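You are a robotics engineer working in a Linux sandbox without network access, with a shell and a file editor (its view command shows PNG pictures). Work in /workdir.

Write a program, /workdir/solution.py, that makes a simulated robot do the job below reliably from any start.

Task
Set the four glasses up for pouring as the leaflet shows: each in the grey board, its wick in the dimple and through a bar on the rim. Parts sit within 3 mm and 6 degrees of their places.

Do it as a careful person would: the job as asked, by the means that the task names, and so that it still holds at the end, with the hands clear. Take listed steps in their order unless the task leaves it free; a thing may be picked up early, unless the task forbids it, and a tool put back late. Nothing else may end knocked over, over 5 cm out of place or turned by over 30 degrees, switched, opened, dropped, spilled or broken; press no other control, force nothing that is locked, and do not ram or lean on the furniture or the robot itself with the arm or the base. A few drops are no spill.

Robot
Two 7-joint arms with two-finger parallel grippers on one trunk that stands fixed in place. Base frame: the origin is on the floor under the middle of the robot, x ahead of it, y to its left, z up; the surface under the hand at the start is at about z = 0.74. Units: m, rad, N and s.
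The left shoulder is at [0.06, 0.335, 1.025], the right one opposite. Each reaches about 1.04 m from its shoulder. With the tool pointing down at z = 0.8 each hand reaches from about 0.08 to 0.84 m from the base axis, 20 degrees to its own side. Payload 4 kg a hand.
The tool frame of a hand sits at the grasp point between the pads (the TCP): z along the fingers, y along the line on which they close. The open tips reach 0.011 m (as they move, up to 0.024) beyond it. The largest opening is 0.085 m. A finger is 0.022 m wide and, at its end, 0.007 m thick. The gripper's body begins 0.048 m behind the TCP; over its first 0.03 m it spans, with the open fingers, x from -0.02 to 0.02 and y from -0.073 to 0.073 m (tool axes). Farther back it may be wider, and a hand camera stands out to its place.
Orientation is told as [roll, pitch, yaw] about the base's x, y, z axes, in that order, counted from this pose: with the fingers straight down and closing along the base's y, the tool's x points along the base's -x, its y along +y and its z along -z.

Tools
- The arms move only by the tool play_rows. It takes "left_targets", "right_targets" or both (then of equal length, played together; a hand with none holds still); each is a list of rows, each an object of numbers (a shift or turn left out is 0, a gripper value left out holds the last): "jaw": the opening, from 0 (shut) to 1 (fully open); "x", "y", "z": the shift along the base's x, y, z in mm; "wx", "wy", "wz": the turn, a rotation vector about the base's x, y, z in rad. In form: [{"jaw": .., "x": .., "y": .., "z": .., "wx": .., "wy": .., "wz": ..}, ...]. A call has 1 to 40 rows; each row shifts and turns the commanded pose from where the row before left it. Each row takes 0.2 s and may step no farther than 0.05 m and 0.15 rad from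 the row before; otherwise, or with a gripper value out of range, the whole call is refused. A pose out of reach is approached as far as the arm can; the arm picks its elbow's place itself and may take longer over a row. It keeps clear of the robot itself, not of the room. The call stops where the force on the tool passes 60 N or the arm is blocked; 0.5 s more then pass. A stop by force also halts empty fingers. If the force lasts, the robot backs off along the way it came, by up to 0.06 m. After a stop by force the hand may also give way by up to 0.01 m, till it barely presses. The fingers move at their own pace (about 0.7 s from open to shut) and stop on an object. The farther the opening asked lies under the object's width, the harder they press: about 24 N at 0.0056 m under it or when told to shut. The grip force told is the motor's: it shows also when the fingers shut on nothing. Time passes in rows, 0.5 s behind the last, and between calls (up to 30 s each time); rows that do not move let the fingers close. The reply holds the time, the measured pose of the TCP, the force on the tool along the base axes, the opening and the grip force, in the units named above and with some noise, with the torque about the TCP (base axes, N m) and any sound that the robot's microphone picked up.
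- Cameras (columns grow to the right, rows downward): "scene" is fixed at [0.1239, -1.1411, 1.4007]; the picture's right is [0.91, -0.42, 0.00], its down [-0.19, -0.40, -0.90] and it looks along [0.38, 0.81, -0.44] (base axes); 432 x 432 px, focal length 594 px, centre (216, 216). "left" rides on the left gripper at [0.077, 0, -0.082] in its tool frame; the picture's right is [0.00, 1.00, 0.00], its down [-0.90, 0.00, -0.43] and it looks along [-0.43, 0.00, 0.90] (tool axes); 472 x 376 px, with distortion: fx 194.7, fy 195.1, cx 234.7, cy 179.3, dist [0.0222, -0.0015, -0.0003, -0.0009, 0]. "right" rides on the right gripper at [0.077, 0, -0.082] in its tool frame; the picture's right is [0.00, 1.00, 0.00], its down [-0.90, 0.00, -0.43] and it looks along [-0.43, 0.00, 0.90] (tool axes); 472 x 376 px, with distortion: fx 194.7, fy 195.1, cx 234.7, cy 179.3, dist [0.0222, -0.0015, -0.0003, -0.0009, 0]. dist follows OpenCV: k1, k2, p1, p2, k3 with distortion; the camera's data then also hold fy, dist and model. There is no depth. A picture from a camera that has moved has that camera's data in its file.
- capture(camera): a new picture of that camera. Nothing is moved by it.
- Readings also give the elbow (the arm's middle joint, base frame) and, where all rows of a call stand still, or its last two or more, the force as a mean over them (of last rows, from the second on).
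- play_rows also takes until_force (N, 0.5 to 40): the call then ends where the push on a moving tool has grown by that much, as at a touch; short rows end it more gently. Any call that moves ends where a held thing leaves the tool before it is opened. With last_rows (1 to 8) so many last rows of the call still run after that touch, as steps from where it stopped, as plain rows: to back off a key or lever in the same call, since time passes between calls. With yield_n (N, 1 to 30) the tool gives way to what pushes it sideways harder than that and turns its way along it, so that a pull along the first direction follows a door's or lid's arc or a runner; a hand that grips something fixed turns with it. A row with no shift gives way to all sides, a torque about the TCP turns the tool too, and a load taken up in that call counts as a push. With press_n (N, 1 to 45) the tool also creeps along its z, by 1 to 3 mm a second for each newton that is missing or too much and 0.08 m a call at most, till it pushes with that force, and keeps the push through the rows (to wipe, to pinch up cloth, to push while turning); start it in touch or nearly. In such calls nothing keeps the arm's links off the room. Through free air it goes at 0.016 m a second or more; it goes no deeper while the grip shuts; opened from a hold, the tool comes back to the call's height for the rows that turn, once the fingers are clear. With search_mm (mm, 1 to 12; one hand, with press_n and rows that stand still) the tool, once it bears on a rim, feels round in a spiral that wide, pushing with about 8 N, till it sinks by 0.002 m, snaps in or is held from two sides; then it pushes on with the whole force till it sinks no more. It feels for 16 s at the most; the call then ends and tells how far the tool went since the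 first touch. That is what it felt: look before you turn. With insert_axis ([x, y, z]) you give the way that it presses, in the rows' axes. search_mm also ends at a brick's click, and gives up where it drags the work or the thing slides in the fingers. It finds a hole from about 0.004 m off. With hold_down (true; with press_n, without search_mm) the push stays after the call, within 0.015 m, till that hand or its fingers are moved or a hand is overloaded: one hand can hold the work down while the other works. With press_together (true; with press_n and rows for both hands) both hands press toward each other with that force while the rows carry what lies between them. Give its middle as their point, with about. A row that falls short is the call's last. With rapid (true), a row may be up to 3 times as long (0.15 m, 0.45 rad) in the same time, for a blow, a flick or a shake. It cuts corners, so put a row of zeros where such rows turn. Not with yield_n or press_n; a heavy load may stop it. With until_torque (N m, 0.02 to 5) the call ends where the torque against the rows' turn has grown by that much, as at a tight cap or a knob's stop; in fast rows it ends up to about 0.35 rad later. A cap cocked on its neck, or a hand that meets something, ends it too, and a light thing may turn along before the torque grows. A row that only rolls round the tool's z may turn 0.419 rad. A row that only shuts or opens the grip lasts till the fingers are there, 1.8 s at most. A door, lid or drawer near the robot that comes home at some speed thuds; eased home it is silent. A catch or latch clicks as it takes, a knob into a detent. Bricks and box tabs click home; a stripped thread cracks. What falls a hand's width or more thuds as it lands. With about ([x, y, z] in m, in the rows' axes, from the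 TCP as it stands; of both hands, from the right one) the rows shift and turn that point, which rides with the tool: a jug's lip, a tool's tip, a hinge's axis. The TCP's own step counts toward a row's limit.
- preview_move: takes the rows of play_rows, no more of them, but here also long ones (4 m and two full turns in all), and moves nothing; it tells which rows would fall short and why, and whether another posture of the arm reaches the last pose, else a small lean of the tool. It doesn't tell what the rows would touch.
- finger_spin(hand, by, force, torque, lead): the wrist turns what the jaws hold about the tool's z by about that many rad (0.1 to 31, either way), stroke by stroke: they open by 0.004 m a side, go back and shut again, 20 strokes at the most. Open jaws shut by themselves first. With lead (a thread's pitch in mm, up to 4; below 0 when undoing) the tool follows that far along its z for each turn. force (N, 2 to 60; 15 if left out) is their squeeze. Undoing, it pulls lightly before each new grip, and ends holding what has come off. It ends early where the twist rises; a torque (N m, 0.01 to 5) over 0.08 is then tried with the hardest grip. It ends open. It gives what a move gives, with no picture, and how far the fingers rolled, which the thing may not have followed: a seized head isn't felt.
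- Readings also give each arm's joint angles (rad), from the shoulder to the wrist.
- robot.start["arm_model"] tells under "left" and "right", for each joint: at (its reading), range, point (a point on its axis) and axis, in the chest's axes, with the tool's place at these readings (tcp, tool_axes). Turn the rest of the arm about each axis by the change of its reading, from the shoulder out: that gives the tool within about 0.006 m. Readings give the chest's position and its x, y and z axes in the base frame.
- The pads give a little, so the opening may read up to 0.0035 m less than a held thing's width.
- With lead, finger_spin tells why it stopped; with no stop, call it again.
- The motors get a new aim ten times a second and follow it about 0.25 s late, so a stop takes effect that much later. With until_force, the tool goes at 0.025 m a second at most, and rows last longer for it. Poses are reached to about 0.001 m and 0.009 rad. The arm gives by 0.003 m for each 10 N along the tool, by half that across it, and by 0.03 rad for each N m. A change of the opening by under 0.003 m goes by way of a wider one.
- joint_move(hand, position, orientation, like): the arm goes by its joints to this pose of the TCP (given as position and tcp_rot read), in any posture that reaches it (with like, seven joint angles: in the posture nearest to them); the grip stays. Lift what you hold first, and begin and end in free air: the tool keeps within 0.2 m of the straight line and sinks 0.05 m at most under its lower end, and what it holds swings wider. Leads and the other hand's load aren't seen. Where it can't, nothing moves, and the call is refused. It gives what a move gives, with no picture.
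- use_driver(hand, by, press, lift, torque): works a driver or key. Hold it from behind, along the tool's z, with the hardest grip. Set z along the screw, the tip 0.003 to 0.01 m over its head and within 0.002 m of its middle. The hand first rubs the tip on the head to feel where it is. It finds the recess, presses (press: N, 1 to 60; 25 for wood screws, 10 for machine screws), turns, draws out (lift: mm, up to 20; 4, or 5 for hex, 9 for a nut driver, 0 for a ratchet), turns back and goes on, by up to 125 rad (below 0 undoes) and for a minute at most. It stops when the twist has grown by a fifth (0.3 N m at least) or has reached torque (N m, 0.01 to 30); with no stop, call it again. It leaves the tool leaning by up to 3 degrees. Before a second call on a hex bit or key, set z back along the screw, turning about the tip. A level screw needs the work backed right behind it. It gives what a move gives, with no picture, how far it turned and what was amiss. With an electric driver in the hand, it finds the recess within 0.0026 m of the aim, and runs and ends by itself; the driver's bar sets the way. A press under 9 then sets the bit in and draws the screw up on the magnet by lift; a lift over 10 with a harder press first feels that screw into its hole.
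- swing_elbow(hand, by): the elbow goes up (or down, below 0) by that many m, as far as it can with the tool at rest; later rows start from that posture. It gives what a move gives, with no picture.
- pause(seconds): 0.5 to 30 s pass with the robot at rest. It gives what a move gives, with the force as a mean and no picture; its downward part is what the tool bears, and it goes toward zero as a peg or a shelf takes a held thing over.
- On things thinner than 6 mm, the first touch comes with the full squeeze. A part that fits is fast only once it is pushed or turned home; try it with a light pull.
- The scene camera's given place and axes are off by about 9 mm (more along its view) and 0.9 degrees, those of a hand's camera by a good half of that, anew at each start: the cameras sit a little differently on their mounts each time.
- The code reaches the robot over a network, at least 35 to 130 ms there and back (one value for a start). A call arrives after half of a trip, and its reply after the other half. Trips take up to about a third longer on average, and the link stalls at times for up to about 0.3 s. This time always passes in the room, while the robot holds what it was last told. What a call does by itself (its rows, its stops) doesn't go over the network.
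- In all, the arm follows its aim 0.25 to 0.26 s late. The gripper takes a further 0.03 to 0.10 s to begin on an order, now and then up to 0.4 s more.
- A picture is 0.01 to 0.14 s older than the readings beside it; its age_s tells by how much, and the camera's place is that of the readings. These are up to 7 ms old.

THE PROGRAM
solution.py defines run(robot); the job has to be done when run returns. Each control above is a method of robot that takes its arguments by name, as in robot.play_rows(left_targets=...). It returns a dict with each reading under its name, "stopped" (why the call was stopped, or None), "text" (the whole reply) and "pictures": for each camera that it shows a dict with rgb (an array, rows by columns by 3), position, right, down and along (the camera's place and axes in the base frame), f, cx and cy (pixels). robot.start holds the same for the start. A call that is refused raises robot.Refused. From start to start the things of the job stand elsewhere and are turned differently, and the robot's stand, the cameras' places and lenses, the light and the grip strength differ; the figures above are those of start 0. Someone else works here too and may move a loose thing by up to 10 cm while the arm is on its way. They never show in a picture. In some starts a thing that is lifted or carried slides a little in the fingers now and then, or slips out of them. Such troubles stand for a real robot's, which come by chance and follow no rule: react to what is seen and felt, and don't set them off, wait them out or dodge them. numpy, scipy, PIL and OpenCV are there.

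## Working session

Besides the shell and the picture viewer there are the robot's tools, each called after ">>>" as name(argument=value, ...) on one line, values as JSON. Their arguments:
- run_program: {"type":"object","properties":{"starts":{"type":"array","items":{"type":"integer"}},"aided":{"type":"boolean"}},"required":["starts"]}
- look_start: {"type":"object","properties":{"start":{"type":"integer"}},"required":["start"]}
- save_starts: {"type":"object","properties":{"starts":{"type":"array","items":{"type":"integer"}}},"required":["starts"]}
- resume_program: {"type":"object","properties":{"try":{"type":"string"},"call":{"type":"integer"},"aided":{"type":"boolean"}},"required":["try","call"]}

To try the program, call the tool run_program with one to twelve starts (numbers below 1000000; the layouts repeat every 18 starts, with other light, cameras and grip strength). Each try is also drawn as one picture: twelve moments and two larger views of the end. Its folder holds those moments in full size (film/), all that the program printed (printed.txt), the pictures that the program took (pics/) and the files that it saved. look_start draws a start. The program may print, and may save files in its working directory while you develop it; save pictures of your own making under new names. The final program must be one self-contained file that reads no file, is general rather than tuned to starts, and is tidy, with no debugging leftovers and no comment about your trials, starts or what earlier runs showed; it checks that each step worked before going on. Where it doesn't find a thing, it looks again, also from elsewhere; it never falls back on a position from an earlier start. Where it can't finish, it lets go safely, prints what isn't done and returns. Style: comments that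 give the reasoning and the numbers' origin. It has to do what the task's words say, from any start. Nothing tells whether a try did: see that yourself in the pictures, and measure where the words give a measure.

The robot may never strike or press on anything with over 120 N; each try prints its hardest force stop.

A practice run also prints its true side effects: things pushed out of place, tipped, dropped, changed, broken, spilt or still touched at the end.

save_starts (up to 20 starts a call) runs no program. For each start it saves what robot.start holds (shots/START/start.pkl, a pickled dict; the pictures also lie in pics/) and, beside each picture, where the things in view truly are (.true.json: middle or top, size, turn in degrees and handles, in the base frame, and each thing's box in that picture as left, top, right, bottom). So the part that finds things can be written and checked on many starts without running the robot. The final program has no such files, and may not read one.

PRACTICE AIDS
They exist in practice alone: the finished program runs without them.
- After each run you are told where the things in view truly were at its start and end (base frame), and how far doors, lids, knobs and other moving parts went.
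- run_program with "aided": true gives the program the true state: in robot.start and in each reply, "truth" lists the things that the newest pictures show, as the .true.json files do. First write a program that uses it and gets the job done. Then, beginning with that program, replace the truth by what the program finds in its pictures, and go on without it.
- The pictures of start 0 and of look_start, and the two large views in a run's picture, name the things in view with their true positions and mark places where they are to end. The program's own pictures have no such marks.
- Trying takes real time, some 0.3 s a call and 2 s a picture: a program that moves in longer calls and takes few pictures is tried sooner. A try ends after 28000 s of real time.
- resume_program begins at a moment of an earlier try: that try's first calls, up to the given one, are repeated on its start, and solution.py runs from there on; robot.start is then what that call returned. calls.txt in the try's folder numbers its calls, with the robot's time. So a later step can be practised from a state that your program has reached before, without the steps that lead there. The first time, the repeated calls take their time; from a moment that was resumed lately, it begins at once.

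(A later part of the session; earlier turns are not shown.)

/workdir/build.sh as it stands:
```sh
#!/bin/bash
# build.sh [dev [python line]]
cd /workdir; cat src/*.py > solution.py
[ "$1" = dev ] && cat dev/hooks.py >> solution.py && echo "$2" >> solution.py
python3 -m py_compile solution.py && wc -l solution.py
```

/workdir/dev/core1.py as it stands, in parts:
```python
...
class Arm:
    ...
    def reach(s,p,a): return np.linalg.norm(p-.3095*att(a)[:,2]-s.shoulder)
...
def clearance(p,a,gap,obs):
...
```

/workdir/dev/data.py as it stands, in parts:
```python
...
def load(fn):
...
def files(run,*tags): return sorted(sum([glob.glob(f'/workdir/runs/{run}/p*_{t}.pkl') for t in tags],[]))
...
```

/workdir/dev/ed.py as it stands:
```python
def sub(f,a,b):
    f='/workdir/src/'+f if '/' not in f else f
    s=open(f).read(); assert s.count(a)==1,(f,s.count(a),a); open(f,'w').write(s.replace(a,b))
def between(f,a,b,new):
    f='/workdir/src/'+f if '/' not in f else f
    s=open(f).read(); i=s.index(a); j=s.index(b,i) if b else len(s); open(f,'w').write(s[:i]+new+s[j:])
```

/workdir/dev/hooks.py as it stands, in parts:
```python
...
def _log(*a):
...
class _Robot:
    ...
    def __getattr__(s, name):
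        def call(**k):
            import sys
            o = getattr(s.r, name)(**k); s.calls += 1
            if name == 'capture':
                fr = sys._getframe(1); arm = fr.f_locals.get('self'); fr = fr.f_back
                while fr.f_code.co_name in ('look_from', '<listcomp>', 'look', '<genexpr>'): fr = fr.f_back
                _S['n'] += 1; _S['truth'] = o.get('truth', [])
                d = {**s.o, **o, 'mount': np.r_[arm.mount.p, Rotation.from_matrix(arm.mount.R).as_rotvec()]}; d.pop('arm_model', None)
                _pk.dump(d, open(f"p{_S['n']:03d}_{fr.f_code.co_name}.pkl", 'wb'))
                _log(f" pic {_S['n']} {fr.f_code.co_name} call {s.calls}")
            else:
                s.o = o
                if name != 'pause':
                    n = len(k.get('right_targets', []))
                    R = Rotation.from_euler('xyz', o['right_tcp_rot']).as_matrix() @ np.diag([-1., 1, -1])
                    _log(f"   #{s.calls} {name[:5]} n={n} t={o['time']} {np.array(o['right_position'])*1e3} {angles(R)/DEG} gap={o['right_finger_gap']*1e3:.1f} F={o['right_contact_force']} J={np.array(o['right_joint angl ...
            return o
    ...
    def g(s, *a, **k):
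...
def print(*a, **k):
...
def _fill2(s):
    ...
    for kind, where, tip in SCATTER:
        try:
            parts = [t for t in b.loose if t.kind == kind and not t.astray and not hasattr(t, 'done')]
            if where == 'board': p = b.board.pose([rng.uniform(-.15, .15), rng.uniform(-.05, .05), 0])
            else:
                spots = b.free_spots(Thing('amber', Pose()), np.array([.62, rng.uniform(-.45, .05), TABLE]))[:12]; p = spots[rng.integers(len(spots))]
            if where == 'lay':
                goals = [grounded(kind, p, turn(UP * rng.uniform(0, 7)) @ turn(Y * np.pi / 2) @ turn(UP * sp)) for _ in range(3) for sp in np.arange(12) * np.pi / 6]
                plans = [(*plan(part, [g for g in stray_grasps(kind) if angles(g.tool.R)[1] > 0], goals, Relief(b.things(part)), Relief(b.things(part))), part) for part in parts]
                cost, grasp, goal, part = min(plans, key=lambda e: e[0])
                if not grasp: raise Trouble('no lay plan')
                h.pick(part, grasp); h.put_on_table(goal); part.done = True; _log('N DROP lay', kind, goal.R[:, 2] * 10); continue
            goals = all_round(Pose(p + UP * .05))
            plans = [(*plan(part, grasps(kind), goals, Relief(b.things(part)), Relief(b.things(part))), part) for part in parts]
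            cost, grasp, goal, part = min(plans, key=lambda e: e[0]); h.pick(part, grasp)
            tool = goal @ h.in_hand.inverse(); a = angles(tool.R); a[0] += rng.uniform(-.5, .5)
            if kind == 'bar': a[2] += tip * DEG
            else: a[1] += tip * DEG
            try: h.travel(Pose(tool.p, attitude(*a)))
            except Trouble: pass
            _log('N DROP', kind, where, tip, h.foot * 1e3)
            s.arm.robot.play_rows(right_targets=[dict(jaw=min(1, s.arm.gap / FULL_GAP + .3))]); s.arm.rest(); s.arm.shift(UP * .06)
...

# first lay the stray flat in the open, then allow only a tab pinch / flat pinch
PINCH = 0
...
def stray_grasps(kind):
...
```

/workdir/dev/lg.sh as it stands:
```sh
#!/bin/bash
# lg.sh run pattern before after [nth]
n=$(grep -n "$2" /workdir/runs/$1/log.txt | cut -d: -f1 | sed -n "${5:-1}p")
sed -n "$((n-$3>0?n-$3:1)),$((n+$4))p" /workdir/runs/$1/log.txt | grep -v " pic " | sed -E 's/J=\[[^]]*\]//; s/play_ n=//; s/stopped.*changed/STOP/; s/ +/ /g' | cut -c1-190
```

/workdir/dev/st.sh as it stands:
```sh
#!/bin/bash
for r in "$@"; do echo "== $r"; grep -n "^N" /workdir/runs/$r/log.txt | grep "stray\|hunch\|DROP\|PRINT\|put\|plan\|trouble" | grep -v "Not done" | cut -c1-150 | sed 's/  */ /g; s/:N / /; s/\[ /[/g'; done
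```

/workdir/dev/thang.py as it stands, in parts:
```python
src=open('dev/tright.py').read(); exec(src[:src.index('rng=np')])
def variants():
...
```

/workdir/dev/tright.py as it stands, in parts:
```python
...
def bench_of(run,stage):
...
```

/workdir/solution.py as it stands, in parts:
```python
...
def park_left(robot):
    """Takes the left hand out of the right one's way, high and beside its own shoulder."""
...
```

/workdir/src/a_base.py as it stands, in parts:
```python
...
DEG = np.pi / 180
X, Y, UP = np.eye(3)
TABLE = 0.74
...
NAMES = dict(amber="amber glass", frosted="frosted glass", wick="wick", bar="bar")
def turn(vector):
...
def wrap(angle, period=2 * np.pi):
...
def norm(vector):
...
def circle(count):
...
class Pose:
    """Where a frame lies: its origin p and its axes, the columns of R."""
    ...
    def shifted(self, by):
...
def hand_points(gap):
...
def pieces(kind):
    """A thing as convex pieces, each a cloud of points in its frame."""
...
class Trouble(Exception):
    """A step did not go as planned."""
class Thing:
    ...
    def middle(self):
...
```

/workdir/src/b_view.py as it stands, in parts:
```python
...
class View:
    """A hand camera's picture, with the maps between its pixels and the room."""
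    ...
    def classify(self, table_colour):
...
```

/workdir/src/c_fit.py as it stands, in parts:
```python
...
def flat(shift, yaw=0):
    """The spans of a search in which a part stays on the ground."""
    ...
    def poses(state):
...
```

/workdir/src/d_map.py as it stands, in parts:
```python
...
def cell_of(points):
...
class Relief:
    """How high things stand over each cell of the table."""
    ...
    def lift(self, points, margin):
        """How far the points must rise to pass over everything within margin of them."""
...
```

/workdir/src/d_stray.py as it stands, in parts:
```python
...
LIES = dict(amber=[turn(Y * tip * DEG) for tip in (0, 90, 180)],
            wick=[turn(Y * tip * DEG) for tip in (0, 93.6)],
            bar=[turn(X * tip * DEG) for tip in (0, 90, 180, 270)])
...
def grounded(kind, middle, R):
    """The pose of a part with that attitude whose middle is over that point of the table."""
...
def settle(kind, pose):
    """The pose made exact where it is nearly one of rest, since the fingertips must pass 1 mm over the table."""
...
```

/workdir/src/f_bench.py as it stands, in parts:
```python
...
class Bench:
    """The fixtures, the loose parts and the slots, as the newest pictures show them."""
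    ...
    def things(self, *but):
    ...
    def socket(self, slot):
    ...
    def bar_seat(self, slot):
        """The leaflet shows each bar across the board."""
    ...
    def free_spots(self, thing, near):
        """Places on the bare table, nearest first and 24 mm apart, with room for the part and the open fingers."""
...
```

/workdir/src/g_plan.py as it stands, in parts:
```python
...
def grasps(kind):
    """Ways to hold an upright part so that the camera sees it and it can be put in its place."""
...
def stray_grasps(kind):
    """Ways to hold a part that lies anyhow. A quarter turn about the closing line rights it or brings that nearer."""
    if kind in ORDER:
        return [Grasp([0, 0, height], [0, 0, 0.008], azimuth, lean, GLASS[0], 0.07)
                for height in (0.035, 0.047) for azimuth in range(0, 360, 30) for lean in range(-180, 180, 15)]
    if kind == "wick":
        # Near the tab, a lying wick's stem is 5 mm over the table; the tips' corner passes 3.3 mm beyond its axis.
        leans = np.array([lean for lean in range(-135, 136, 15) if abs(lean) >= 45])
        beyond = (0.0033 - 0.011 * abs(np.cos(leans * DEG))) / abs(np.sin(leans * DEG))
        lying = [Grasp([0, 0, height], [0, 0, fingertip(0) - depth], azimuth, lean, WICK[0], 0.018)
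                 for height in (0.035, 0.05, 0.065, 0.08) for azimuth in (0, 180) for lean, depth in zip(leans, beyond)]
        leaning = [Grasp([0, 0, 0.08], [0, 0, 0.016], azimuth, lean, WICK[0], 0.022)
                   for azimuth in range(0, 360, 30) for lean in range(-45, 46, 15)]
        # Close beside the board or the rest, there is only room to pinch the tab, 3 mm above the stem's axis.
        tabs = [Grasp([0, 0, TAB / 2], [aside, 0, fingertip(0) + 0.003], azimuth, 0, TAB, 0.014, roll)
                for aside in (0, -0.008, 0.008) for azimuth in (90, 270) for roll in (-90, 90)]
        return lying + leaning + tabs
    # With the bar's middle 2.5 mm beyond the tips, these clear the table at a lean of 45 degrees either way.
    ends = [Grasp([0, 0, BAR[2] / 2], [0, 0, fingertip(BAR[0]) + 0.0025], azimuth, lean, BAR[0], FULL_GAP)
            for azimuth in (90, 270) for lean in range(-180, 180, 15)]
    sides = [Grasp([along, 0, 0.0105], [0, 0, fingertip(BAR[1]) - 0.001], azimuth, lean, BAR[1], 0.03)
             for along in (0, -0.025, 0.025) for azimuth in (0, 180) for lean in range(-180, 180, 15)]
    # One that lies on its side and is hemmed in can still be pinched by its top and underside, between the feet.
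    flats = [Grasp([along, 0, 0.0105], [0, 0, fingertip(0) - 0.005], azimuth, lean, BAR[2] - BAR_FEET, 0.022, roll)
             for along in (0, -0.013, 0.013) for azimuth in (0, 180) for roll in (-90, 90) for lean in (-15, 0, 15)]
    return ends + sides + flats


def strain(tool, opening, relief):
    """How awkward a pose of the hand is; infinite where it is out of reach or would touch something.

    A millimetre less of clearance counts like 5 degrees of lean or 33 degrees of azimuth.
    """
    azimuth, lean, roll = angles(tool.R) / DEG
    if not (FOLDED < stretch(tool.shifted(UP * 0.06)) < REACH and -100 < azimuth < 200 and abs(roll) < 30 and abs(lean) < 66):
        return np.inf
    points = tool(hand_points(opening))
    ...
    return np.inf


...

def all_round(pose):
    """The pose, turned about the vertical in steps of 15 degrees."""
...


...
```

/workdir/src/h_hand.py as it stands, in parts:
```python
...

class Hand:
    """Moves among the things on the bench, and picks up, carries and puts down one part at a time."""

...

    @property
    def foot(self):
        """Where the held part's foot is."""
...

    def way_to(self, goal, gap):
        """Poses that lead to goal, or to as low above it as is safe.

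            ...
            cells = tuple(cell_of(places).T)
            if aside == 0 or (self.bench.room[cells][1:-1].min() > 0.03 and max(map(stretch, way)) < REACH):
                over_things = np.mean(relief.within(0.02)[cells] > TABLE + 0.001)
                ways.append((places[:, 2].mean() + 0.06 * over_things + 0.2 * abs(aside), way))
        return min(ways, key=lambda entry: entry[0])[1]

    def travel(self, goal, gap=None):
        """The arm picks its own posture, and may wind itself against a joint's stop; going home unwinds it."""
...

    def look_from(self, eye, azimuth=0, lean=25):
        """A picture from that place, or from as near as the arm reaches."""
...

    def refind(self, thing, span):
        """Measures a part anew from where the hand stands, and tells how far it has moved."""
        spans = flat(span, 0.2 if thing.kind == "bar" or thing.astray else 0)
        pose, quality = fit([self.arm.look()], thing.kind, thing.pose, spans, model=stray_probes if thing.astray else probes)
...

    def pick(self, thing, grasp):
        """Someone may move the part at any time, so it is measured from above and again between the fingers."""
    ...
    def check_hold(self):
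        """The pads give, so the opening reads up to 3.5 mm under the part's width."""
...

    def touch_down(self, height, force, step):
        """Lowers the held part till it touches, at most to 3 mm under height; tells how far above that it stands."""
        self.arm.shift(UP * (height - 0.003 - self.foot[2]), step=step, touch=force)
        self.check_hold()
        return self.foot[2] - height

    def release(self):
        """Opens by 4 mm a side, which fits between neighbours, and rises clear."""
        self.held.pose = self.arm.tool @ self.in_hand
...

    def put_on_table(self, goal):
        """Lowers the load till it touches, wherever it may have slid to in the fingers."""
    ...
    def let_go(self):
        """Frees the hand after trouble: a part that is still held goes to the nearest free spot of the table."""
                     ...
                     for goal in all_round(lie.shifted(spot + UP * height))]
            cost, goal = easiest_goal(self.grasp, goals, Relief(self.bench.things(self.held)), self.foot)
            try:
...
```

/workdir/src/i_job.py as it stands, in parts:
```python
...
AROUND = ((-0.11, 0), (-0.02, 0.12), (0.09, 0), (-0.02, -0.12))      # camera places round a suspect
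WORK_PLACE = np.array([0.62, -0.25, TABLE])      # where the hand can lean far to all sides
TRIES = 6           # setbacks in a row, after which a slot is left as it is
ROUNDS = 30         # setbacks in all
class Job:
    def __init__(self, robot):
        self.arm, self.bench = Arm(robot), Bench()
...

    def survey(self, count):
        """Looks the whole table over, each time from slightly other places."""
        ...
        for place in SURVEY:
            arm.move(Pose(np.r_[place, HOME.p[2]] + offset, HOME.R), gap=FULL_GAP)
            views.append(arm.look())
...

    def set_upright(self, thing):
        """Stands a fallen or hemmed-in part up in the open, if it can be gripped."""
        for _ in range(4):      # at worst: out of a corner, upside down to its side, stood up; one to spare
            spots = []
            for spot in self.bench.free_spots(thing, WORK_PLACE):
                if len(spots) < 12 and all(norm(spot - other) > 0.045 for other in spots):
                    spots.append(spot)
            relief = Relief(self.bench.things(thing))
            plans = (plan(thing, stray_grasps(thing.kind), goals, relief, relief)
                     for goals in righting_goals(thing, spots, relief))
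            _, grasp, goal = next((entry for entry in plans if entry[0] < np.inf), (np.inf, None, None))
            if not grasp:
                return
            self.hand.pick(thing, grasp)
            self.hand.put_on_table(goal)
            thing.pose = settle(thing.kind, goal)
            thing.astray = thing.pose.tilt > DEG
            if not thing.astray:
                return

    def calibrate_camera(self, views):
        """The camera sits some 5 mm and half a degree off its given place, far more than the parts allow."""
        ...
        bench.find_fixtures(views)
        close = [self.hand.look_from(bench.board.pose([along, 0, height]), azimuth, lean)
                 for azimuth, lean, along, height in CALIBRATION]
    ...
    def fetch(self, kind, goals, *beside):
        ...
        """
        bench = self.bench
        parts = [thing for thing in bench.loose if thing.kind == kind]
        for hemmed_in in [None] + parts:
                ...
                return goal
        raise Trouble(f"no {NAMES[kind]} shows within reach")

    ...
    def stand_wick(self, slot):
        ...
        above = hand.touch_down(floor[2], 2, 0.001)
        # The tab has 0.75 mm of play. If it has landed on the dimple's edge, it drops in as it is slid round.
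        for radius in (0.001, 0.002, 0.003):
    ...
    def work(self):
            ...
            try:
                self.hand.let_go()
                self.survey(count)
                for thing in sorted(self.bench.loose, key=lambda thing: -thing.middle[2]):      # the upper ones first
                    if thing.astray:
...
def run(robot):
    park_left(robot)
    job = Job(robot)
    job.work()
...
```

```bash
cd /workdir && cp -r src old/src_028 && cat > src/e_arm.py <<'E'


# --------------------------------------------------------------------------------------- the arms

FLIP = np.diag([1.0, -1, -1])                 # tool axes with the fingers down and the camera ahead
READING_ZERO = np.diag([-1.0, 1, -1])         # tool axes at which tcp_rot reads zero
CAMERA = np.array([0.077, 0, -0.082])         # in the tool frame
WRIST = 0.3095                                # from the TCP back to the wrist's bend (arm_model)
REACH = 0.722                                 # shoulder to wrist: the links' 0.735, less a margin
FOLDED = 0.29                                 # the same: 0.24 with the elbow at its stop, and a margin
FULL_GAP = 0.085

# These are the right arm's; the left one's are their mirror images.
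SHOULDER = (0.06, -0.335, 1.025)
PARK = (0.33, -0.45, 1.05)                    # before its own shoulder, out of the other arm's way
HOME = (0.46, -0.25, 1.03)                    # above everything on the table
HOME_JOINTS = (0.35, 0.1, 0.0, 1.95, 0.15, 0.65, -0.35)       # elbow up, wrist in mid travel
LOOKING_DOWN = 25 * DEG                       # the lean at which the camera looks straight down


def attitude(azimuth, lean, roll=0):
    """The tool's axes with its camera toward azimuth and its fingers leaning that way from straight down."""
    return Rotation.from_euler("ZXY", [azimuth, roll, -lean]).as_matrix() @ FLIP


def angles(R):
    """The inverse of attitude(). The azimuth is cut at -110 degrees, where the last joint's travel ends."""
    azimuth, roll = np.arctan2(R[0, 1], -R[1, 1]), -np.arcsin(np.clip(R[2, 1], -1, 1))
    return np.array([wrap(azimuth - 70 * DEG) + 70 * DEG, np.arctan2(R[2, 0], -R[2, 2]), roll])


def between(start, end, share):
    first, last = angles(start.R), angles(end.R)
    return Pose(start.p + (end.p - start.p) * share, attitude(*(first + (last - first) * share)))


def course(start, end, step):
    """Poses that lead from start to end in steps of at most that length and 0.11 rad (a row may turn 0.15)."""
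    turning = abs(angles(end.R) - angles(start.R)).sum()
    count = int(max(1, np.ceil(norm(end.p - start.p) / step), np.ceil(turning / 0.11)))
    return [between(start, end, (i + 1) / count) for i in range(count)]


def rows_along(path):
    steps = [np.r_[(end.p - start.p) * 1000, Rotation.from_matrix(end.R @ start.R.T).as_rotvec()]
             for start, end in zip(path, path[1:])]
    return [dict(zip(("x", "y", "z", "wx", "wy", "wz"), step.tolist())) for step in steps]


class Arm:
    """One arm, with its gripper and its camera."""

    def __init__(self, robot, side):
        self.robot, self.side, self.mount, self.table_colour = robot, side, Pose(), None
        sign = 1 if side == "right" else -1
        self.shoulder, self.parking, home = np.array([SHOULDER, PARK, HOME]) * [1, sign, 1]
        self.home = Pose(home, attitude(0, LOOKING_DOWN))
        self.home_joints = np.array(HOME_JOINTS) * [sign, 1, sign, 1, sign, 1, sign]
        self.read(robot.start)

    def read(self, reply):
        turned = Rotation.from_euler("xyz", reply[self.side + "_tcp_rot"]).as_matrix()
        self.tool = Pose(reply[self.side + "_position"], turned @ READING_ZERO)
        self.gap, self.joints = reply[self.side + "_finger_gap"], reply[self.side + "_joint angles"]
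        return reply.get("stopped")

    def play(self, rows, **options):
        return self.read(self.robot.play_rows(**{self.side + "_targets": rows}, **options))

    def stretch(self, tool):
        """How far the wrist is from the shoulder."""
        return norm(tool(-UP * WRIST) - self.shoulder)

    def move(self, *poses, step=0.035, gap=None, touch=None):
        """Goes through the poses. With touch (N) it ends at a contact, and tells whether there was one."""
        path = [self.tool]
        for pose in poses:
            path += course(path[-1], pose, step)
        rows = rows_along(path)
        if gap is not None:
            rows[0]["jaw"] = gap / FULL_GAP
        options = dict(until_force=touch) if touch else {}
        for first in range(0, len(rows), 40):       # a call takes 40 rows
            stopped = self.play(rows[first:first + 40], **options)
            if stopped and not touch:
                raise Trouble(stopped)
            if stopped:
                return True
        return False

    def shift(self, by, **options):
        return self.move(self.tool.shifted(by), **options)

    def steer(self, point, target):
        """Brings a point of the tool frame to within 0.6 mm of target, which is what the joints' play allows."""
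        for _ in range(8):
            miss = target - self.tool(point)
            if norm(miss * [1, 1, 0.5]) < 0.0006:
                return
            # A small miss is half play, and to correct all of it would swing the arm to and fro.
            miss *= 1 if norm(miss) > 0.002 else 0.5
            self.shift(miss, step=norm(miss) / 2.9)     # three rows: a single one overshoots
        if norm(target - self.tool(point)) > 0.003:
            raise Trouble("the arm does not reach its place")

    def rub(self, radius, force):
        """Presses down lightly, goes once round a circle and returns to its middle."""
        ring = circle(16) * radius
        path = [self.tool.shifted(by) for by in (0, *ring, ring[0], 0, 0)]
        self.play(rows_along(path), press_n=force, insert_axis=[0, 0, -1])

    def grip(self, gap):
        self.play([dict(jaw=gap / FULL_GAP)])

    def rest(self):
        self.read(self.robot.pause(seconds=0.5))

    def look(self):
        """A picture with the arm at rest, since a picture is older than the pose that comes with it."""
        for _ in range(4):
            before = self.tool
            self.rest()
            if norm(self.tool.p - before.p) < 0.001:
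                break
        view = View(self.robot.capture(camera=self.side)["pictures"][self.side], self.tool, self.gap, self.mount)
        if self.table_colour is not None:
            view.classify(self.table_colour)
        return view

    def go_home(self):
        """Straight up out of whatever is round the fingers, then home, in the usual posture."""
        self.move(self.tool.shifted(UP * np.clip(1.0 - self.tool.p[2], 0, 0.15)), self.home)
        if norm(self.joints - self.home_joints) > 2 or norm(self.tool.p - self.home.p) > 0.01:
            reading = Rotation.from_matrix(self.home.R @ READING_ZERO).as_euler("xyz")
            self.read(self.robot.joint_move(hand=self.side, position=self.home.p.tolist(),
                                            orientation=reading.tolist(), like=self.home_joints.tolist()))

    def park(self):
        self.shift(self.parking - self.tool.p)
E
python3 - <<'E'
import sys; sys.path.insert(0,'dev')
from ed import *
between('g_plan.py','def strain(','def all_round','''class Planner:
    """Judges poses of one arm's hand among the given things."""

    def __init__(self, arm, things):
        self.arm, self.relief = arm, Relief(things)

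    def strain(self, pose, grasp):
        """How awkward it is to hold a part at that pose; infinite where the hand would not reach or would touch.

        A millimetre less of clearance counts like 5 degrees of lean or 33 degrees of azimuth.
        """
        tool = pose @ grasp.tool
        azimuth, lean, roll = angles(tool.R) / DEG
        in_travel = -100 < azimuth < 200 and abs(roll) < 30 and abs(lean) < 66
        if in_travel and FOLDED < self.arm.stretch(tool.shifted(UP * 0.06)) < REACH:
            points = tool(hand_points(grasp.opening))
            for margin in (0.018, 0.012, 0.008, 0.004):
                if self.relief.lift(points, margin) < -0.001:
                    return (0.018 - margin) * 1000 + 0.03 * abs(azimuth) + 0.2 * abs(lean - 15) + 0.2 * abs(roll)
        return np.inf

    def easiest_goal(self, grasp, goals, origin):
        """Cost and goal. 10 cm more of carrying count like 3 mm less of clearance."""
        options = [(self.strain(goal, grasp) + 30 * norm(goal.p - origin), goal) for goal in goals]
        return min(options, key=cost_of, default=(np.inf, None))

    def plan(self, thing, choices, goals, at_goal):
        """The cost of the easiest way to take a part to one of the goals, with its grasp and that goal."""
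        best = (np.inf, None, None)
        for cost, grasp in sorted(((self.strain(thing.pose, grasp), grasp) for grasp in choices), key=cost_of):
            if cost >= best[0]:
                break
            more, goal = at_goal.easiest_goal(grasp, goals, thing.pose.p)
            if cost + more < best[0]:
                best = (cost + more, grasp, goal)
        return best

    def righting_goals(self, thing, choices, spots):
        """Sets of goals for a stray part, best first: upright, then one more grasp away from upright, then two.

        Failing that, it is put down as it lies, and then falls flat.
        """
        spins = (0,) if thing.kind == "bar" else (0, np.pi)       # a round part may lie either side up
        lying = [turn(UP * yaw * DEG) @ lie @ turn(UP * spin)
                 for yaw in range(0, 360, 30) for lie in LIES[thing.kind][1:] for spin in spins]
        goals = [all_round(Pose(spot)) for spot in spots]
        yield sum(goals, [])
        for _ in range(2):
            options = []
            for number, spot in enumerate(spots):
                onward = [(self.easiest_goal(grasp, goals[number], spot)[0], grasp) for grasp in choices]
                onward = [option for option in onward if option[0] < np.inf]
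                for pose in (grounded(thing.kind, spot, R) for R in lying):
                    cost = min((more + self.strain(pose, grasp) for more, grasp in onward), default=np.inf)
                    options.append((cost, number, pose))
            # Only the easiest are kept, as the part will not come to lie exactly as planned.
            options = sorted((option for option in options if option[0] < np.inf), key=cost_of)[:40]
            goals = [[pose for _, at, pose in options if at == number] for number in range(len(spots))]
            yield sum(goals, [])
        yield [grounded(thing.kind, spot, pose.R) for spot in spots for pose in all_round(thing.pose)]

    def righting_move(self, thing, spots):
        """The grasp and goal of the first move toward standing on one of the spots, or None."""
        choices = stray_grasps(thing.kind)
        choices_now = [grasp for grasp in choices if self.strain(thing.pose, grasp) < np.inf]
        for goals in self.righting_goals(thing, choices, spots) if choices_now else ():
            cost, grasp, goal = self.plan(thing, choices_now, goals, self)
            if cost < np.inf:
                return grasp, goal
        return None


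def cost_of(option):
    return option[0]


''')
sub('g_plan.py','for height in (0.035, 0.05, 0.065, 0.08) for azimuth in (0, 180) for lean','for height in (0.035, 0.05, 0.065, 0.08, 0.088) for azimuth in (0, 180)\n                 for lean')
s=open('src/h_hand.py').read()
s=s.replace('max(map(stretch, way))','max(map(self.arm.stretch, way))').replace('return min(ways, key=lambda entry: entry[0])[1]','return min(ways, key=cost_of)[1]')
open('src/h_hand.py','w').write(s)
between('h_hand.py','    def look_from','    def refind','''    def look_from(self, eye, azimuth=0, lean=LOOKING_DOWN):
        """A picture from that place, or from as near as the arm reaches."""
        arm, R = self.arm, attitude(azimuth, lean)
        tool = Pose(eye - R @ CAMERA, R)
        while not FOLDED < arm.stretch(tool) < REACH - 0.01:
            inward = (arm.shoulder - tool(-UP * WRIST)) * [0.01, 0.01, 0]
            tool = tool.shifted(inward * np.sign(arm.stretch(tool) - FOLDED))
        self.travel(tool)
        return arm.look()

''')
sub('h_hand.py','''        spans = flat(span, 0.2''','''        if self.arm.table_colour is None:       # the left hand goes by what the right camera has just measured
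            return 0
        spans = flat(span, 0.2''')
sub('h_hand.py','''            cost, goal = easiest_goal(self.grasp, goals, Relief(self.bench.things(self.held)), self.foot)''','''            cost, goal = self.planner(self.held).easiest_goal(self.grasp, goals, self.foot)''')
sub('h_hand.py','''    def way_to(self''','''    def planner(self, *but):
        return Planner(self.arm, self.bench.things(*but))

    def righting_move(self, thing):
        """Considers a dozen spots, 45 mm apart, round this hand's work place."""
        spots = []
        for spot in self.bench.free_spots(thing, np.r_[WORK_PLACES[self.arm.side], TABLE]):
            if len(spots) < 12 and all(norm(spot - other) > 0.045 for other in spots):
                spots.append(spot)
        return self.planner(thing).righting_move(thing, spots)

    def way_to(self''')
sub('h_hand.py','''class Hand:
''','''# Where the right hand can lean far to all sides, and where both hands reach.
WORK_PLACES = dict(right=(0.62, -0.25), left=(0.55, 0.0))


class Hand:
''')
between('h_hand.py','    def touch_down','    def release','''    def touch_down(self, height, force, step):
        """Lowers the held part till it touches, and tells how far above height its foot then seems to be."""
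        if not self.arm.shift(UP * (height - 0.012 - self.foot[2]), step=step, touch=force):
            raise Trouble(f"the {NAMES[self.held.kind]} meets no ground")
        self.check_hold()
        return self.foot[2] - height

''')
sub('i_job.py','''WORK_PLACE = np.array([0.62, -0.25, TABLE])      # where the hand can lean far to all sides
''','')
between('i_job.py','    def __init__(self, robot)','    def survey','''    """The right hand does the job, so only its camera is calibrated. The left brings it what it cannot reach."""

    def __init__(self, robot):
        self.bench, self.refused, self.calibrated = Bench(), robot.Refused, False
        self.right, self.left = (Hand(Arm(robot, side), self.bench) for side in ("right", "left"))
        self.hand, self.arm = self.right, self.right.arm
        self.left.arm.park()

    def change_to(self, hand):
        """Only one hand is over the table at a time."""
        if hand is not self.hand:
            self.hand.arm.go_home()
            self.hand.arm.park()
            self.hand = hand
            hand.arm.go_home()

''')
sub('i_job.py','arm.move(Pose(np.r_[place, HOME.p[2]] + offset, HOME.R), gap=FULL_GAP)','arm.move(Pose(np.r_[place, HOME[2]] + offset, arm.home.R), gap=FULL_GAP)')
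sub('i_job.py','height]), azimuth, lean)','height]), azimuth * DEG, lean * DEG)')
between('i_job.py','    def set_upright','    def calibrate_camera','''    def set_upright(self, thing):
        """Stands a fallen, hemmed-in or far part up in the open, if one of the hands can grip it."""
        for _ in range(4):      # at worst: out of a corner, upside down to its side, stood up; one to spare
            moves = ((hand, hand.righting_move(thing)) for hand in (self.right, self.left))
            hand, move = next((entry for entry in moves if entry[1]), (None, None))
            if not move:
                return
            grasp, goal = move
            self.change_to(hand)
            hand.pick(thing, grasp)
            hand.put_on_table(goal)
            self.change_to(self.right)
            thing.pose = settle(thing.kind, goal)
            thing.astray = thing.pose.tilt > DEG
            if not thing.astray:
                return

''')
between('i_job.py','        bench = self.bench\n        parts = [thing','        raise Trouble(f"no {NAMES','''        hand, parts = self.hand, [thing for thing in self.bench.loose if thing.kind == kind]
        for out_of_reach in [None] + parts:
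            if out_of_reach:
                self.set_upright(out_of_reach)
            plans = [(*hand.planner(part).plan(part, grasps(kind), goals, hand.planner(part, *beside)), part)
                     for part in parts if not part.astray]
            cost, grasp, goal, part = min(plans, key=cost_of, default=(np.inf, None, None, None))
            if cost < np.inf:
                hand.pick(part, grasp)
                return goal
''')
sub('i_job.py','''        # The tab has 0.75 mm of play.''','''        if above < -0.002:      # it is held higher than was thought, so its height tells nothing
            self.arm.rub(0.002, 2.5)
        # The tab has 0.75 mm of play.''')
sub('i_job.py','''                self.hand.let_go()
                self.survey(count)''','''                self.hand.let_go()
                self.change_to(self.right)
                self.survey(count)''')
sub('i_job.py','''            self.hand.let_go()
            self.arm.go_home()''','''            self.hand.let_go()
            self.hand.arm.go_home()''')
sub('i_job.py','    park_left(robot)\n','')
# hooks
h=open('dev/hooks.py').read()
h=h[:h.index('# first lay the stray flat')]
h=h.replace("(*plan(part, [g for g in stray_grasps(kind) if angles(g.tool.R)[1] > 0], goals, Relief(b.things(part)), Relief(b.things(part))), part)","(*h.planner(part).plan(part, [g for g in stray_grasps(kind) if angles(g.tool.R)[1] > 0], goals, h.planner(part)), part)").replace("(*plan(part, grasps(kind), goals, Relief(b.things(part)), Relief(b.things(part))), part)","(*h.planner(part).plan(part, grasps(kind), goals, h.planner(part)), part)")
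h=h.replace("""                    n = len(k.get('right_targets', []))
""","""                    if 'left_targets' in k or k.get('hand') == 'left':
                        _log(f"   #{s.calls} LEFT {name[:5]} t={o['time']} {np.array(o['left_position'])*1e3} gap={o['left_finger_gap']*1e3:.1f} F={o['left_contact_force']} J={np.array(o['left_joint angles'])}", (o['stopped'] or '')[:60]); return o
                    n = len(k.get('right_targets', []))
""")
open('dev/hooks.py','w').write(h)
E
cat > dev/treach.py <<'E'
src=open('dev/tright.py').read(); exec(src[:src.index('rng=np')])
import json,collections
class Rb: start=pickle.load(open('shots/0/start.pkl','rb'))
def layout(n):
    for d in sorted(glob.glob('runs/0*_start*'),reverse=True):
        if int(d.split('start')[1])%18==n and len(files(os.path.basename(d),'refind'))>0 and os.path.exists(d+'/log.txt') and re.search(r't=([\d.]+)',open(d+'/log.txt').read()) and float(re.search(r't=([\d.]+)',open(d+'/log.txt').read())[1])<20 and int(d[5:8])>=14: return os.path.basename(d)
rng=np.random.default_rng(0); tot=collections.Counter()
for n in range(18):
    run=layout(n)
    if not run: print(n,'none'); continue
    out=[]
    for stage,kinds in ((0,('amber','frosted')),(2,('bar',))):
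        b=bench_of(run,stage); R,L=[Hand(Arm(Rb,s),b) for s in ('right','left')]
        parts=[t for t in b.loose if t.kind in kinds]; others=[t for t in b.loose if t not in parts]
        for t in parts:
            p0=t.pose; b.loose=others+[t]; s=''
            for k in range(7):
                for _ in range(100):
                    t.pose=p0 if k==0 else p0.shifted(turn(UP*rng.uniform(0,7))@X*rng.uniform(.05,.1))
                    pts=t.pose(np.vstack(pieces(t.kind)))
                    if k==0 or Relief(b.things(t)).lift(pts,.01)<=1e-4 and b.inland[tuple(cell_of(pts).T)].min()>0.005: break
                slot=b.slots[3 if t.kind!='frosted' else 2]
                goals=all_round(b.socket(slot)) if stage==0 else [b.bar_seat(slot),b.bar_seat(slot)@Pose(R=turn(UP*np.pi))]
                c=R.planner(t).plan(t,grasps(t.kind),goals,R.planner(t,slot.wick,slot.glass))[0]
                r='.' if c<np.inf else 's' if R.righting_move(t) else 'L' if L.righting_move(t) else 'X'
                s+=r; tot[stage,k>0,r]+=1
                if r=='X': s+=str((t.pose.p[:2]*1e3).round())
            t.pose=p0; out.append(s)
    print(n,run[4:],' '.join(out),flush=True)
print(sorted(tot.items()))
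E
export OMP_NUM_THREADS=1; timeout 570 python3 dev/treach.py
```

```text
0 start0 ....... ....... ....... ....... ....... ....... ....... .......
1 start19 ....... ....... ....... ....... ....... ....... ....... .......
2 start20 ....... ....... ....... ....... ....... ....... ....... .......
3 start21 ....... ....... ....... ....... ....... ....... ....... .......
4 start22 ....... ....... ....... L....LL ....... ....... ....... .......
5 start5 ....... ....... ....... ....... ....... ....... ....... .......
6 start6 ....... ....... ....... ....... ....... ....... ....... .......
7 start7 ....... ....... ....... ....... ....... ....... ....... .......
8 start8 ....... ....... ....... ....... ....... ....... ....... .......
9 start9 ....... ....... ....... ....... ....... ....... ....... .......
10 start10 ....... ....... ....... ....... ....... ....... ....... .......
11 start101 ....... ....... ....... ....... ....... ....... ....... .......
12 start102 ....... ....... ....... ....... ....... ....... ....... .......
13 start13 ....... ....... ....... ....... ....... ....... ....... .......
14 start104 ....... ....... ..LL... ....... ..X[ 825. -453.].s.. ....... ....... .......
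15 none
16 start16 ....... ....... ....... ....... ....... ....... ...s... .......
17 none
[((0, False, '.'), 63), ((0, False, 'L'), 1), ((0, True, '.'), 380), ((0, True, 'L'), 4), ((2, False, '.'), 64), ((2, True, '.'), 381), ((2, True, 'X'), 1), ((2, True, 's'), 2)]
```

```bash
cd /workdir && ./build.sh dev "ROUNDS = 8"
```

```text
1616 solution.py
```

>>> run_program(starts=[22,33,35], aided=true)

```text
start 22: the program ran to its end; ended at 868 s after 525 calls; force stops 0; side effects: none; picture: runs/029_start22/film.png
truly, at the start (base frame, m): amber glass middle [0.501, -0.011, 0.769], turned 166.0 degrees; tabbed wick middle [0.5, -0.086, 0.795], turned -87.0 degrees; wick bar middle [0.439, -0.15, 0.747], turned -78.0 degrees; frosted glass middle [0.637, 0.049, 0.769], turned -3.0 degrees; tabbed wick middle [0.501, -0.128, 0.795], turned -87.0 degrees; wick bar middle [0.734, -0.508, 0.747], turned -23.0 degrees; frosted glass middle [0.453, 0.123, 0.769], turned -136.0 degrees; tabbed wick middle [0.503, -0.17, 0.795], turned -87.0 degrees; wick bar middle [0.603, -0.402, 0.747], turned -21.0 degrees; amber glass middle [0.832, 0.046, 0.769], turned 137.0 degrees; tabbed wick middle [0.505, -0.212, 0.795], turned -87.0 degrees; wick bar middle [0.687, -0.415, 0.747], turned 77.0 degrees; wick rest middle [0.502, -0.149, 0.746], turned -87.0 degrees; gift tray middle [0.602, 0.375, 0.755], turned -90.0 degrees; pouring board middle [0.63, -0.17, 0.752], turned -90.0 degrees
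truly, at the end (base frame, m): amber glass middle [0.631, -0.05, 0.781], turned -164.0 degrees; tabbed wick middle [0.631, -0.051, 0.804], turned -43.0 degrees; wick bar middle [0.63, -0.051, 0.811], turned 180.0 degrees; frosted glass middle [0.63, -0.129, 0.781], turned 72.0 degrees; tabbed wick middle [0.631, -0.129, 0.803], turned -43.0 degrees; wick bar middle [0.63, -0.29, 0.811], turned 0.0 degrees; frosted glass middle [0.63, -0.21, 0.781], turned -90.0 degrees; tabbed wick middle [0.63, -0.289, 0.803], turned -86.0 degrees; wick bar middle [0.63, -0.129, 0.811], turned 0.0 degrees; amber glass middle [0.63, -0.289, 0.781], turned -163.0 degrees; tabbed wick middle [0.63, -0.211, 0.804], turned -133.0 degrees; wick bar middle [0.628, -0.211, 0.811], turned 0.0 degrees; wick rest middle [0.503, -0.149, 0.746], turned -87.0 degrees; pouring board middle [0.63, -0.17, 0.752], turned -90.0 degrees; gift tray middle [0.602, 0.375, 0.755], turned -90.0 degrees; leaflet middle [0.848, -0.223, 0.873], turned -95.0 degrees
Setback: the amber glass is not held as it should be
All four glasses are set up.

start 33: the program ran to its end; ended at 730 s after 483 calls; force stops 0; side effects: none; picture: runs/029_start33/film.png
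truly, at the start (base frame, m): amber glass middle [0.442, 0.044, 0.769], turned 59.0 degrees; tabbed wick middle [0.47, -0.084, 0.795], turned -98.0 degrees; wick bar middle [0.424, -0.314, 0.747], turned -134.0 degrees; frosted glass middle [0.683, -0.028, 0.769], turned 75.0 degrees; tabbed wick middle [0.465, -0.126, 0.795], turned -98.0 degrees; wick bar middle [0.523, -0.41, 0.747], turned 3.0 degrees; frosted glass middle [0.771, 0.093, 0.769], turned -33.0 degrees; tabbed wick middle [0.459, -0.167, 0.795], turned -98.0 degrees; wick bar middle [0.627, -0.328, 0.747], turned -24.0 degrees; amber glass middle [0.653, 0.166, 0.769], turned 152.0 degrees; tabbed wick middle [0.453, -0.209, 0.795], turned -98.0 degrees; wick bar middle [0.539, -0.482, 0.747], turned -105.0 degrees; wick rest middle [0.462, -0.147, 0.746], turned -98.0 degrees; pouring board middle [0.58, -0.12, 0.752], turned -90.0 degrees; gift tray middle [0.552, 0.425, 0.755], turned -90.0 degrees; leaflet middle [0.858, -0.184, 0.873], turned -82.0 degrees
truly, at the end (base frame, m): amber glass middle [0.581, -0.001, 0.781], turned 59.0 degrees; tabbed wick middle [0.581, -0.001, 0.803], turned -160.0 degrees; wick bar middle [0.581, 0.0, 0.811], turned -180.0 degrees; frosted glass middle [0.58, -0.08, 0.781], turned 120.0 degrees; tabbed wick middle [0.58, -0.08, 0.803], turned -42.0 degrees; wick bar middle [0.579, -0.162, 0.811], turned 0.0 degrees; frosted glass middle [0.579, -0.16, 0.781], turned 29.0 degrees; tabbed wick middle [0.581, -0.24, 0.803], turned -108.0 degrees; wick bar middle [0.58, -0.241, 0.811], turned -1.0 degrees; amber glass middle [0.58, -0.241, 0.781], turned -178.0 degrees; tabbed wick middle [0.579, -0.161, 0.804], turned -139.0 degrees; wick bar middle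 [0.58, -0.08, 0.811], turned -180.0 degrees; wick rest middle [0.461, -0.146, 0.746], turned -97.0 degrees; pouring board middle [0.58, -0.12, 0.752], turned -90.0 degrees; gift tray middle [0.552, 0.425, 0.755], turned -90.0 degrees; leaflet middle [0.858, -0.184, 0.873], turned -82.0 degrees
All four glasses are set up.

start 35: the program ran to its end; ended at 806 s after 524 calls; force stops 0; side effects: none; picture: runs/029_start35/film.png
truly, at the start (base frame, m): amber glass middle [0.498, 0.053, 0.769], turned 132.0 degrees; tabbed wick middle [0.554, -0.183, 0.795], turned -98.0 degrees; wick bar middle [0.659, -0.521, 0.747], turned -120.0 degrees; frosted glass middle [0.535, -0.07, 0.769], turned -109.0 degrees; tabbed wick middle [0.548, -0.225, 0.795], turned -98.0 degrees; wick bar middle [0.548, -0.522, 0.747], turned -11.0 degrees; frosted glass middle [0.595, 0.034, 0.769], turned 129.0 degrees; tabbed wick middle [0.542, -0.267, 0.795], turned -98.0 degrees; wick bar middle [0.517, -0.416, 0.747], turned 150.0 degrees; amber glass middle [0.741, 0.033, 0.769], turned 76.0 degrees; tabbed wick middle [0.536, -0.308, 0.795], turned -98.0 degrees; wick bar middle [0.777, -0.21, 0.747], turned -118.0 degrees; gift tray middle [0.652, 0.325, 0.755], turned -90.0 degrees; wick rest middle [0.545, -0.246, 0.746], turned -98.0 degrees; pouring board middle [0.68, -0.22, 0.752], turned -90.0 degrees; purple wax rose middle [0.87, 0.28, 0.759], turned -90.0 degrees
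truly, at the end (base frame, m): amber glass middle [0.681, -0.34, 0.781], turned 176.0 degrees; tabbed wick middle [0.681, -0.099, 0.803], turned -160.0 degrees; wick bar middle [0.679, -0.26, 0.811], turned 180.0 degrees; frosted glass middle [0.68, -0.181, 0.781], turned -65.0 degrees; tabbed wick middle [0.679, -0.181, 0.803], turned -40.0 degrees; wick bar middle [0.679, -0.181, 0.811], turned 0.0 degrees; frosted glass middle [0.679, -0.26, 0.781], turned 174.0 degrees; tabbed wick middle [0.681, -0.341, 0.803], turned -101.0 degrees; wick bar middle [0.682, -0.099, 0.811], turned 179.0 degrees; amber glass middle [0.681, -0.1, 0.781], turned 77.0 degrees; tabbed wick middle [0.679, -0.261, 0.803], turned -142.0 degrees; wick bar middle [0.682, -0.34, 0.811], turned -180.0 degrees; wick rest middle [0.545, -0.246, 0.746], turned -98.0 degrees; pouring board middle [0.68, -0.22, 0.752], turned -90.0 degrees
Setback: the glass does not enter its socket
All four glasses are set up.
```

```bash
cd /workdir; grep -n "LEFT\|PRINT\|N plan amber\|N put\|find_upright amber" runs/029_start22/log.txt | sed -E 's/ +/ /g' | cut -c1-170 | head -48; echo; dev/lg.sh 029_start35 "does not enter" 14 0 | cut -c1-160
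```

```text
1: #1 LEFT play_ t=2.6 [ 329.9 450.7 1049.5] gap=85.2 F=[-0.6, 0.1, -0.4] J=[-1.7 0.4 -1.8 1.8 0.4 1.4 3. ] 
34:N find_upright amber [831.8 44.8 740. ] tilt 0 d=8.8 q=0.49 err [-0.2 -1.2 0. ] ttilt 0
35:N find_upright amber [501.8 -10.4 740. ] tilt 0 d=6.7 q=0.60 err [0.8 0.6 0. ] ttilt 0
46:N plan amber [501.8 -10.4 740. ] [-30. 15. -0.] 0.05
145: #130 LEFT play_ t=214.5 [ 375.1 378.8 1041.2] gap=85.2 F=[0.2, 0.3, -0.1] J=[-0.8 1. -2.1 1.8 0.9 2.1 3.1] 
146: #131 LEFT joint t=225.2 [ 459.8 250.4 1030.7] gap=85.2 F=[0.1, -0.3, 0.8] J=[-0.1 0. -0.4 2. 0.2 0.7 -0.4] 
147:N plan amber [831.8 44.8 740. ] [-60. 30. 0.] 0.05
148: #132 LEFT play_ t=232.6 [831.3 48.9 840.4] gap=70.3 F=[1.0, -0.6, -0.5] J=[ 0.1 1.3 -0.7 0.5 0.3 1.1 0.8] 
149: #133 LEFT play_ t=233.4 [829.8 48.4 841.1] gap=70.3 F=[-0.1, 0.5, 0.1] J=[ 0.1 1.3 -0.7 0.5 0.3 1.1 0.8] 
150: #134 LEFT play_ t=236.3 [829.6 48.4 783.8] gap=70.3 F=[-1.0, 0.0, 0.3] J=[ 0.1 1.4 -0.7 0.5 0.3 1. 0.8] 
151: #135 LEFT play_ t=237.4 [830.3 47.4 782.6] gap=70.3 F=[-0.1, -0.3, 0.6] J=[ 0.1 1.4 -0.7 0.5 0.3 1. 0.8] 
152: #136 LEFT play_ t=238.6 [829.4 48. 782.7] gap=70.3 F=[0.0, 0.6, -0.4] J=[ 0.1 1.4 -0.7 0.5 0.3 1. 0.8] 
153: #137 LEFT play_ t=239.8 [830.1 47.4 781.7] gap=70.3 F=[0.0, -0.7, 0.2] J=[ 0.1 1.4 -0.7 0.5 0.3 1. 0.8] 
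154: #138 LEFT play_ t=241.0 [829.5 48. 782.3] gap=70.3 F=[0.0, 0.1, -0.1] J=[ 0.1 1.4 -0.7 0.5 0.3 1. 0.8] 
155: #139 LEFT play_ t=242.4 [829.5 48.1 782.3] gap=0.2 F=[0.6, 0.1, -0.4] J=[ 0.1 1.4 -0.7 0.5 0.3 1. 0.8] 
156:N PRINT Setback: the amber glass is not held as it should be
157: #141 LEFT play_ t=248.7 [ 461.1 249.4 1029.9] gap=0.2 F=[0.0, -0.4, 0.4] J=[-0.2 0. -0.5 2. 0.2 0.7 -0.4] 
158: #142 LEFT play_ t=250.7 [ 330.2 449.8 1051.2] gap=0.2 F=[-0.3, -0.2, 0.1] J=[-0.3 -0.3 0.3 2.2 -0.2 0.9 0.7] 
206:N find_upright amber [899.6 66.7 740. ] tilt 0 d=12.5 q=0.39 err [-2.4 -0.3 0. ] ttilt 0
214:N plan amber [899.6 66.7 740. ] [ 0. 60. -0.] 0.05
226:N put amber [516. 0. 740.] tilt 0 [-15. 60. -0.]
231:N plan amber [516. 0. 740.] [-30. 15. -0.] 0.05
593:N PRINT All four glasses are set up.

 #154 1 t=235.0 [497.4 52.8 786.1] [ 0. 15.1 0.3] gap=49.2 F=[0.0, -0.5, 0.4] cmd [0 0 0] 
 #155 4 t=236.5 [497.9 52.2 810.6] [ 0. 15.1 0.3] gap=49.2 F=[-0.6, 0.2, -0.4] cmd [ 0. 0. 25.] HELD amber [-1.4 -0.3 0.5] tilt 0
N look_at_load amber [498.5 52.4 762.1] tilt 0 d=4.2 q=0.66 err [ 0.4 0.3 -1.9] ttilt 0
 #158 32 t=244.9 [ 680. -342. 858.7] [44.9 14.9 -0.1] gap=49.2 F=[-0.2, 0.1, -0.7] cmd [ 182.1 -394.3 47.7] HELD amber [ 0.6 -0.5 2.6] tilt 0
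N look_at_load amber [ 680.8 -341.2 811.5] tilt 0 d=7.0 q=0.73 err [-0.2 -0.1 -1.5] ttilt 0
N measure_board board [ 680.2 -226.2 740. ] tilt 0 d=4.5 q=0.40 err [ 0.2 -6.2 0.5] ttilt 0 dyaw 0.2
 #161 3 t=247.3 [ 681. -345.9 858.1] [44.8 14.9 -0.1] gap=49.2 F=[-0.4, -0.2, -1.2] cmd [-0.3 -5. 0. ] HELD amber [ 0.3 -0.8 1.2] tilt 0
 #162 3 t=248.5 [ 681.2 -345.9 858.9] [44.8 14.9 -0.1] gap=49.2 F=[0.1, 0.6, -0.6] cmd [-0.6 -0.4 0.3] HELD amber [ 0.1 -0.8 1.4] tilt 0
 #163 3 t=249.6 [ 680.1 -347.1 859.3] [44.8 14.9 -0.1] gap=49.2 F=[0.1, -0.4, -1.7] cmd [-0.7 -0.4 -0. ] HELD amber [ 0.2 -0.6 1. ] tilt 0
 #164 12 t=252.6 [ 679.8 -346.6 814.3] [44.8 14.9 -0.1] gap=49.2 F=[-0.1, 0.1, -0.4] cmd [ -0.3 0.3 -44. ] HELD amber [ 0.5 -0.1 1. ] tilt 0
 #165 10 t=254.0 [ 680. -346.7 810.9] [44.8 14.9 -0.1] gap=49.2 F=[-0.8, -0.1, -0.4] STOP cmd [ 0. 0. -27.] HELD amber [0.3 0. 1.4] tilt 1
N touch_down amber 11.6
N PRINT Setback: the glass does not enter its socket
```

```bash
cd /workdir; ls; wc -l src/*; cat build.sh
```

```text
__pycache__
build.sh
dev
dump.py
old
pics
runs
shots
solution.py
src
start0
v
  154 src/a_base.py
   85 src/b_view.py
  198 src/c_fit.py
   89 src/d_map.py
   77 src/d_stray.py
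  139 src/e_arm.py
  141 src/f_bench.py
  147 src/g_plan.py
  202 src/h_hand.py
  232 src/i_job.py
 1464 total
#!/bin/bash
# build.sh [dev [python line]]
cd /workdir; cat src/*.py > solution.py
[ "$1" = dev ] && cat dev/hooks.py >> solution.py && echo "$2" >> solution.py
python3 -m py_compile solution.py && wc -l solution.py
```

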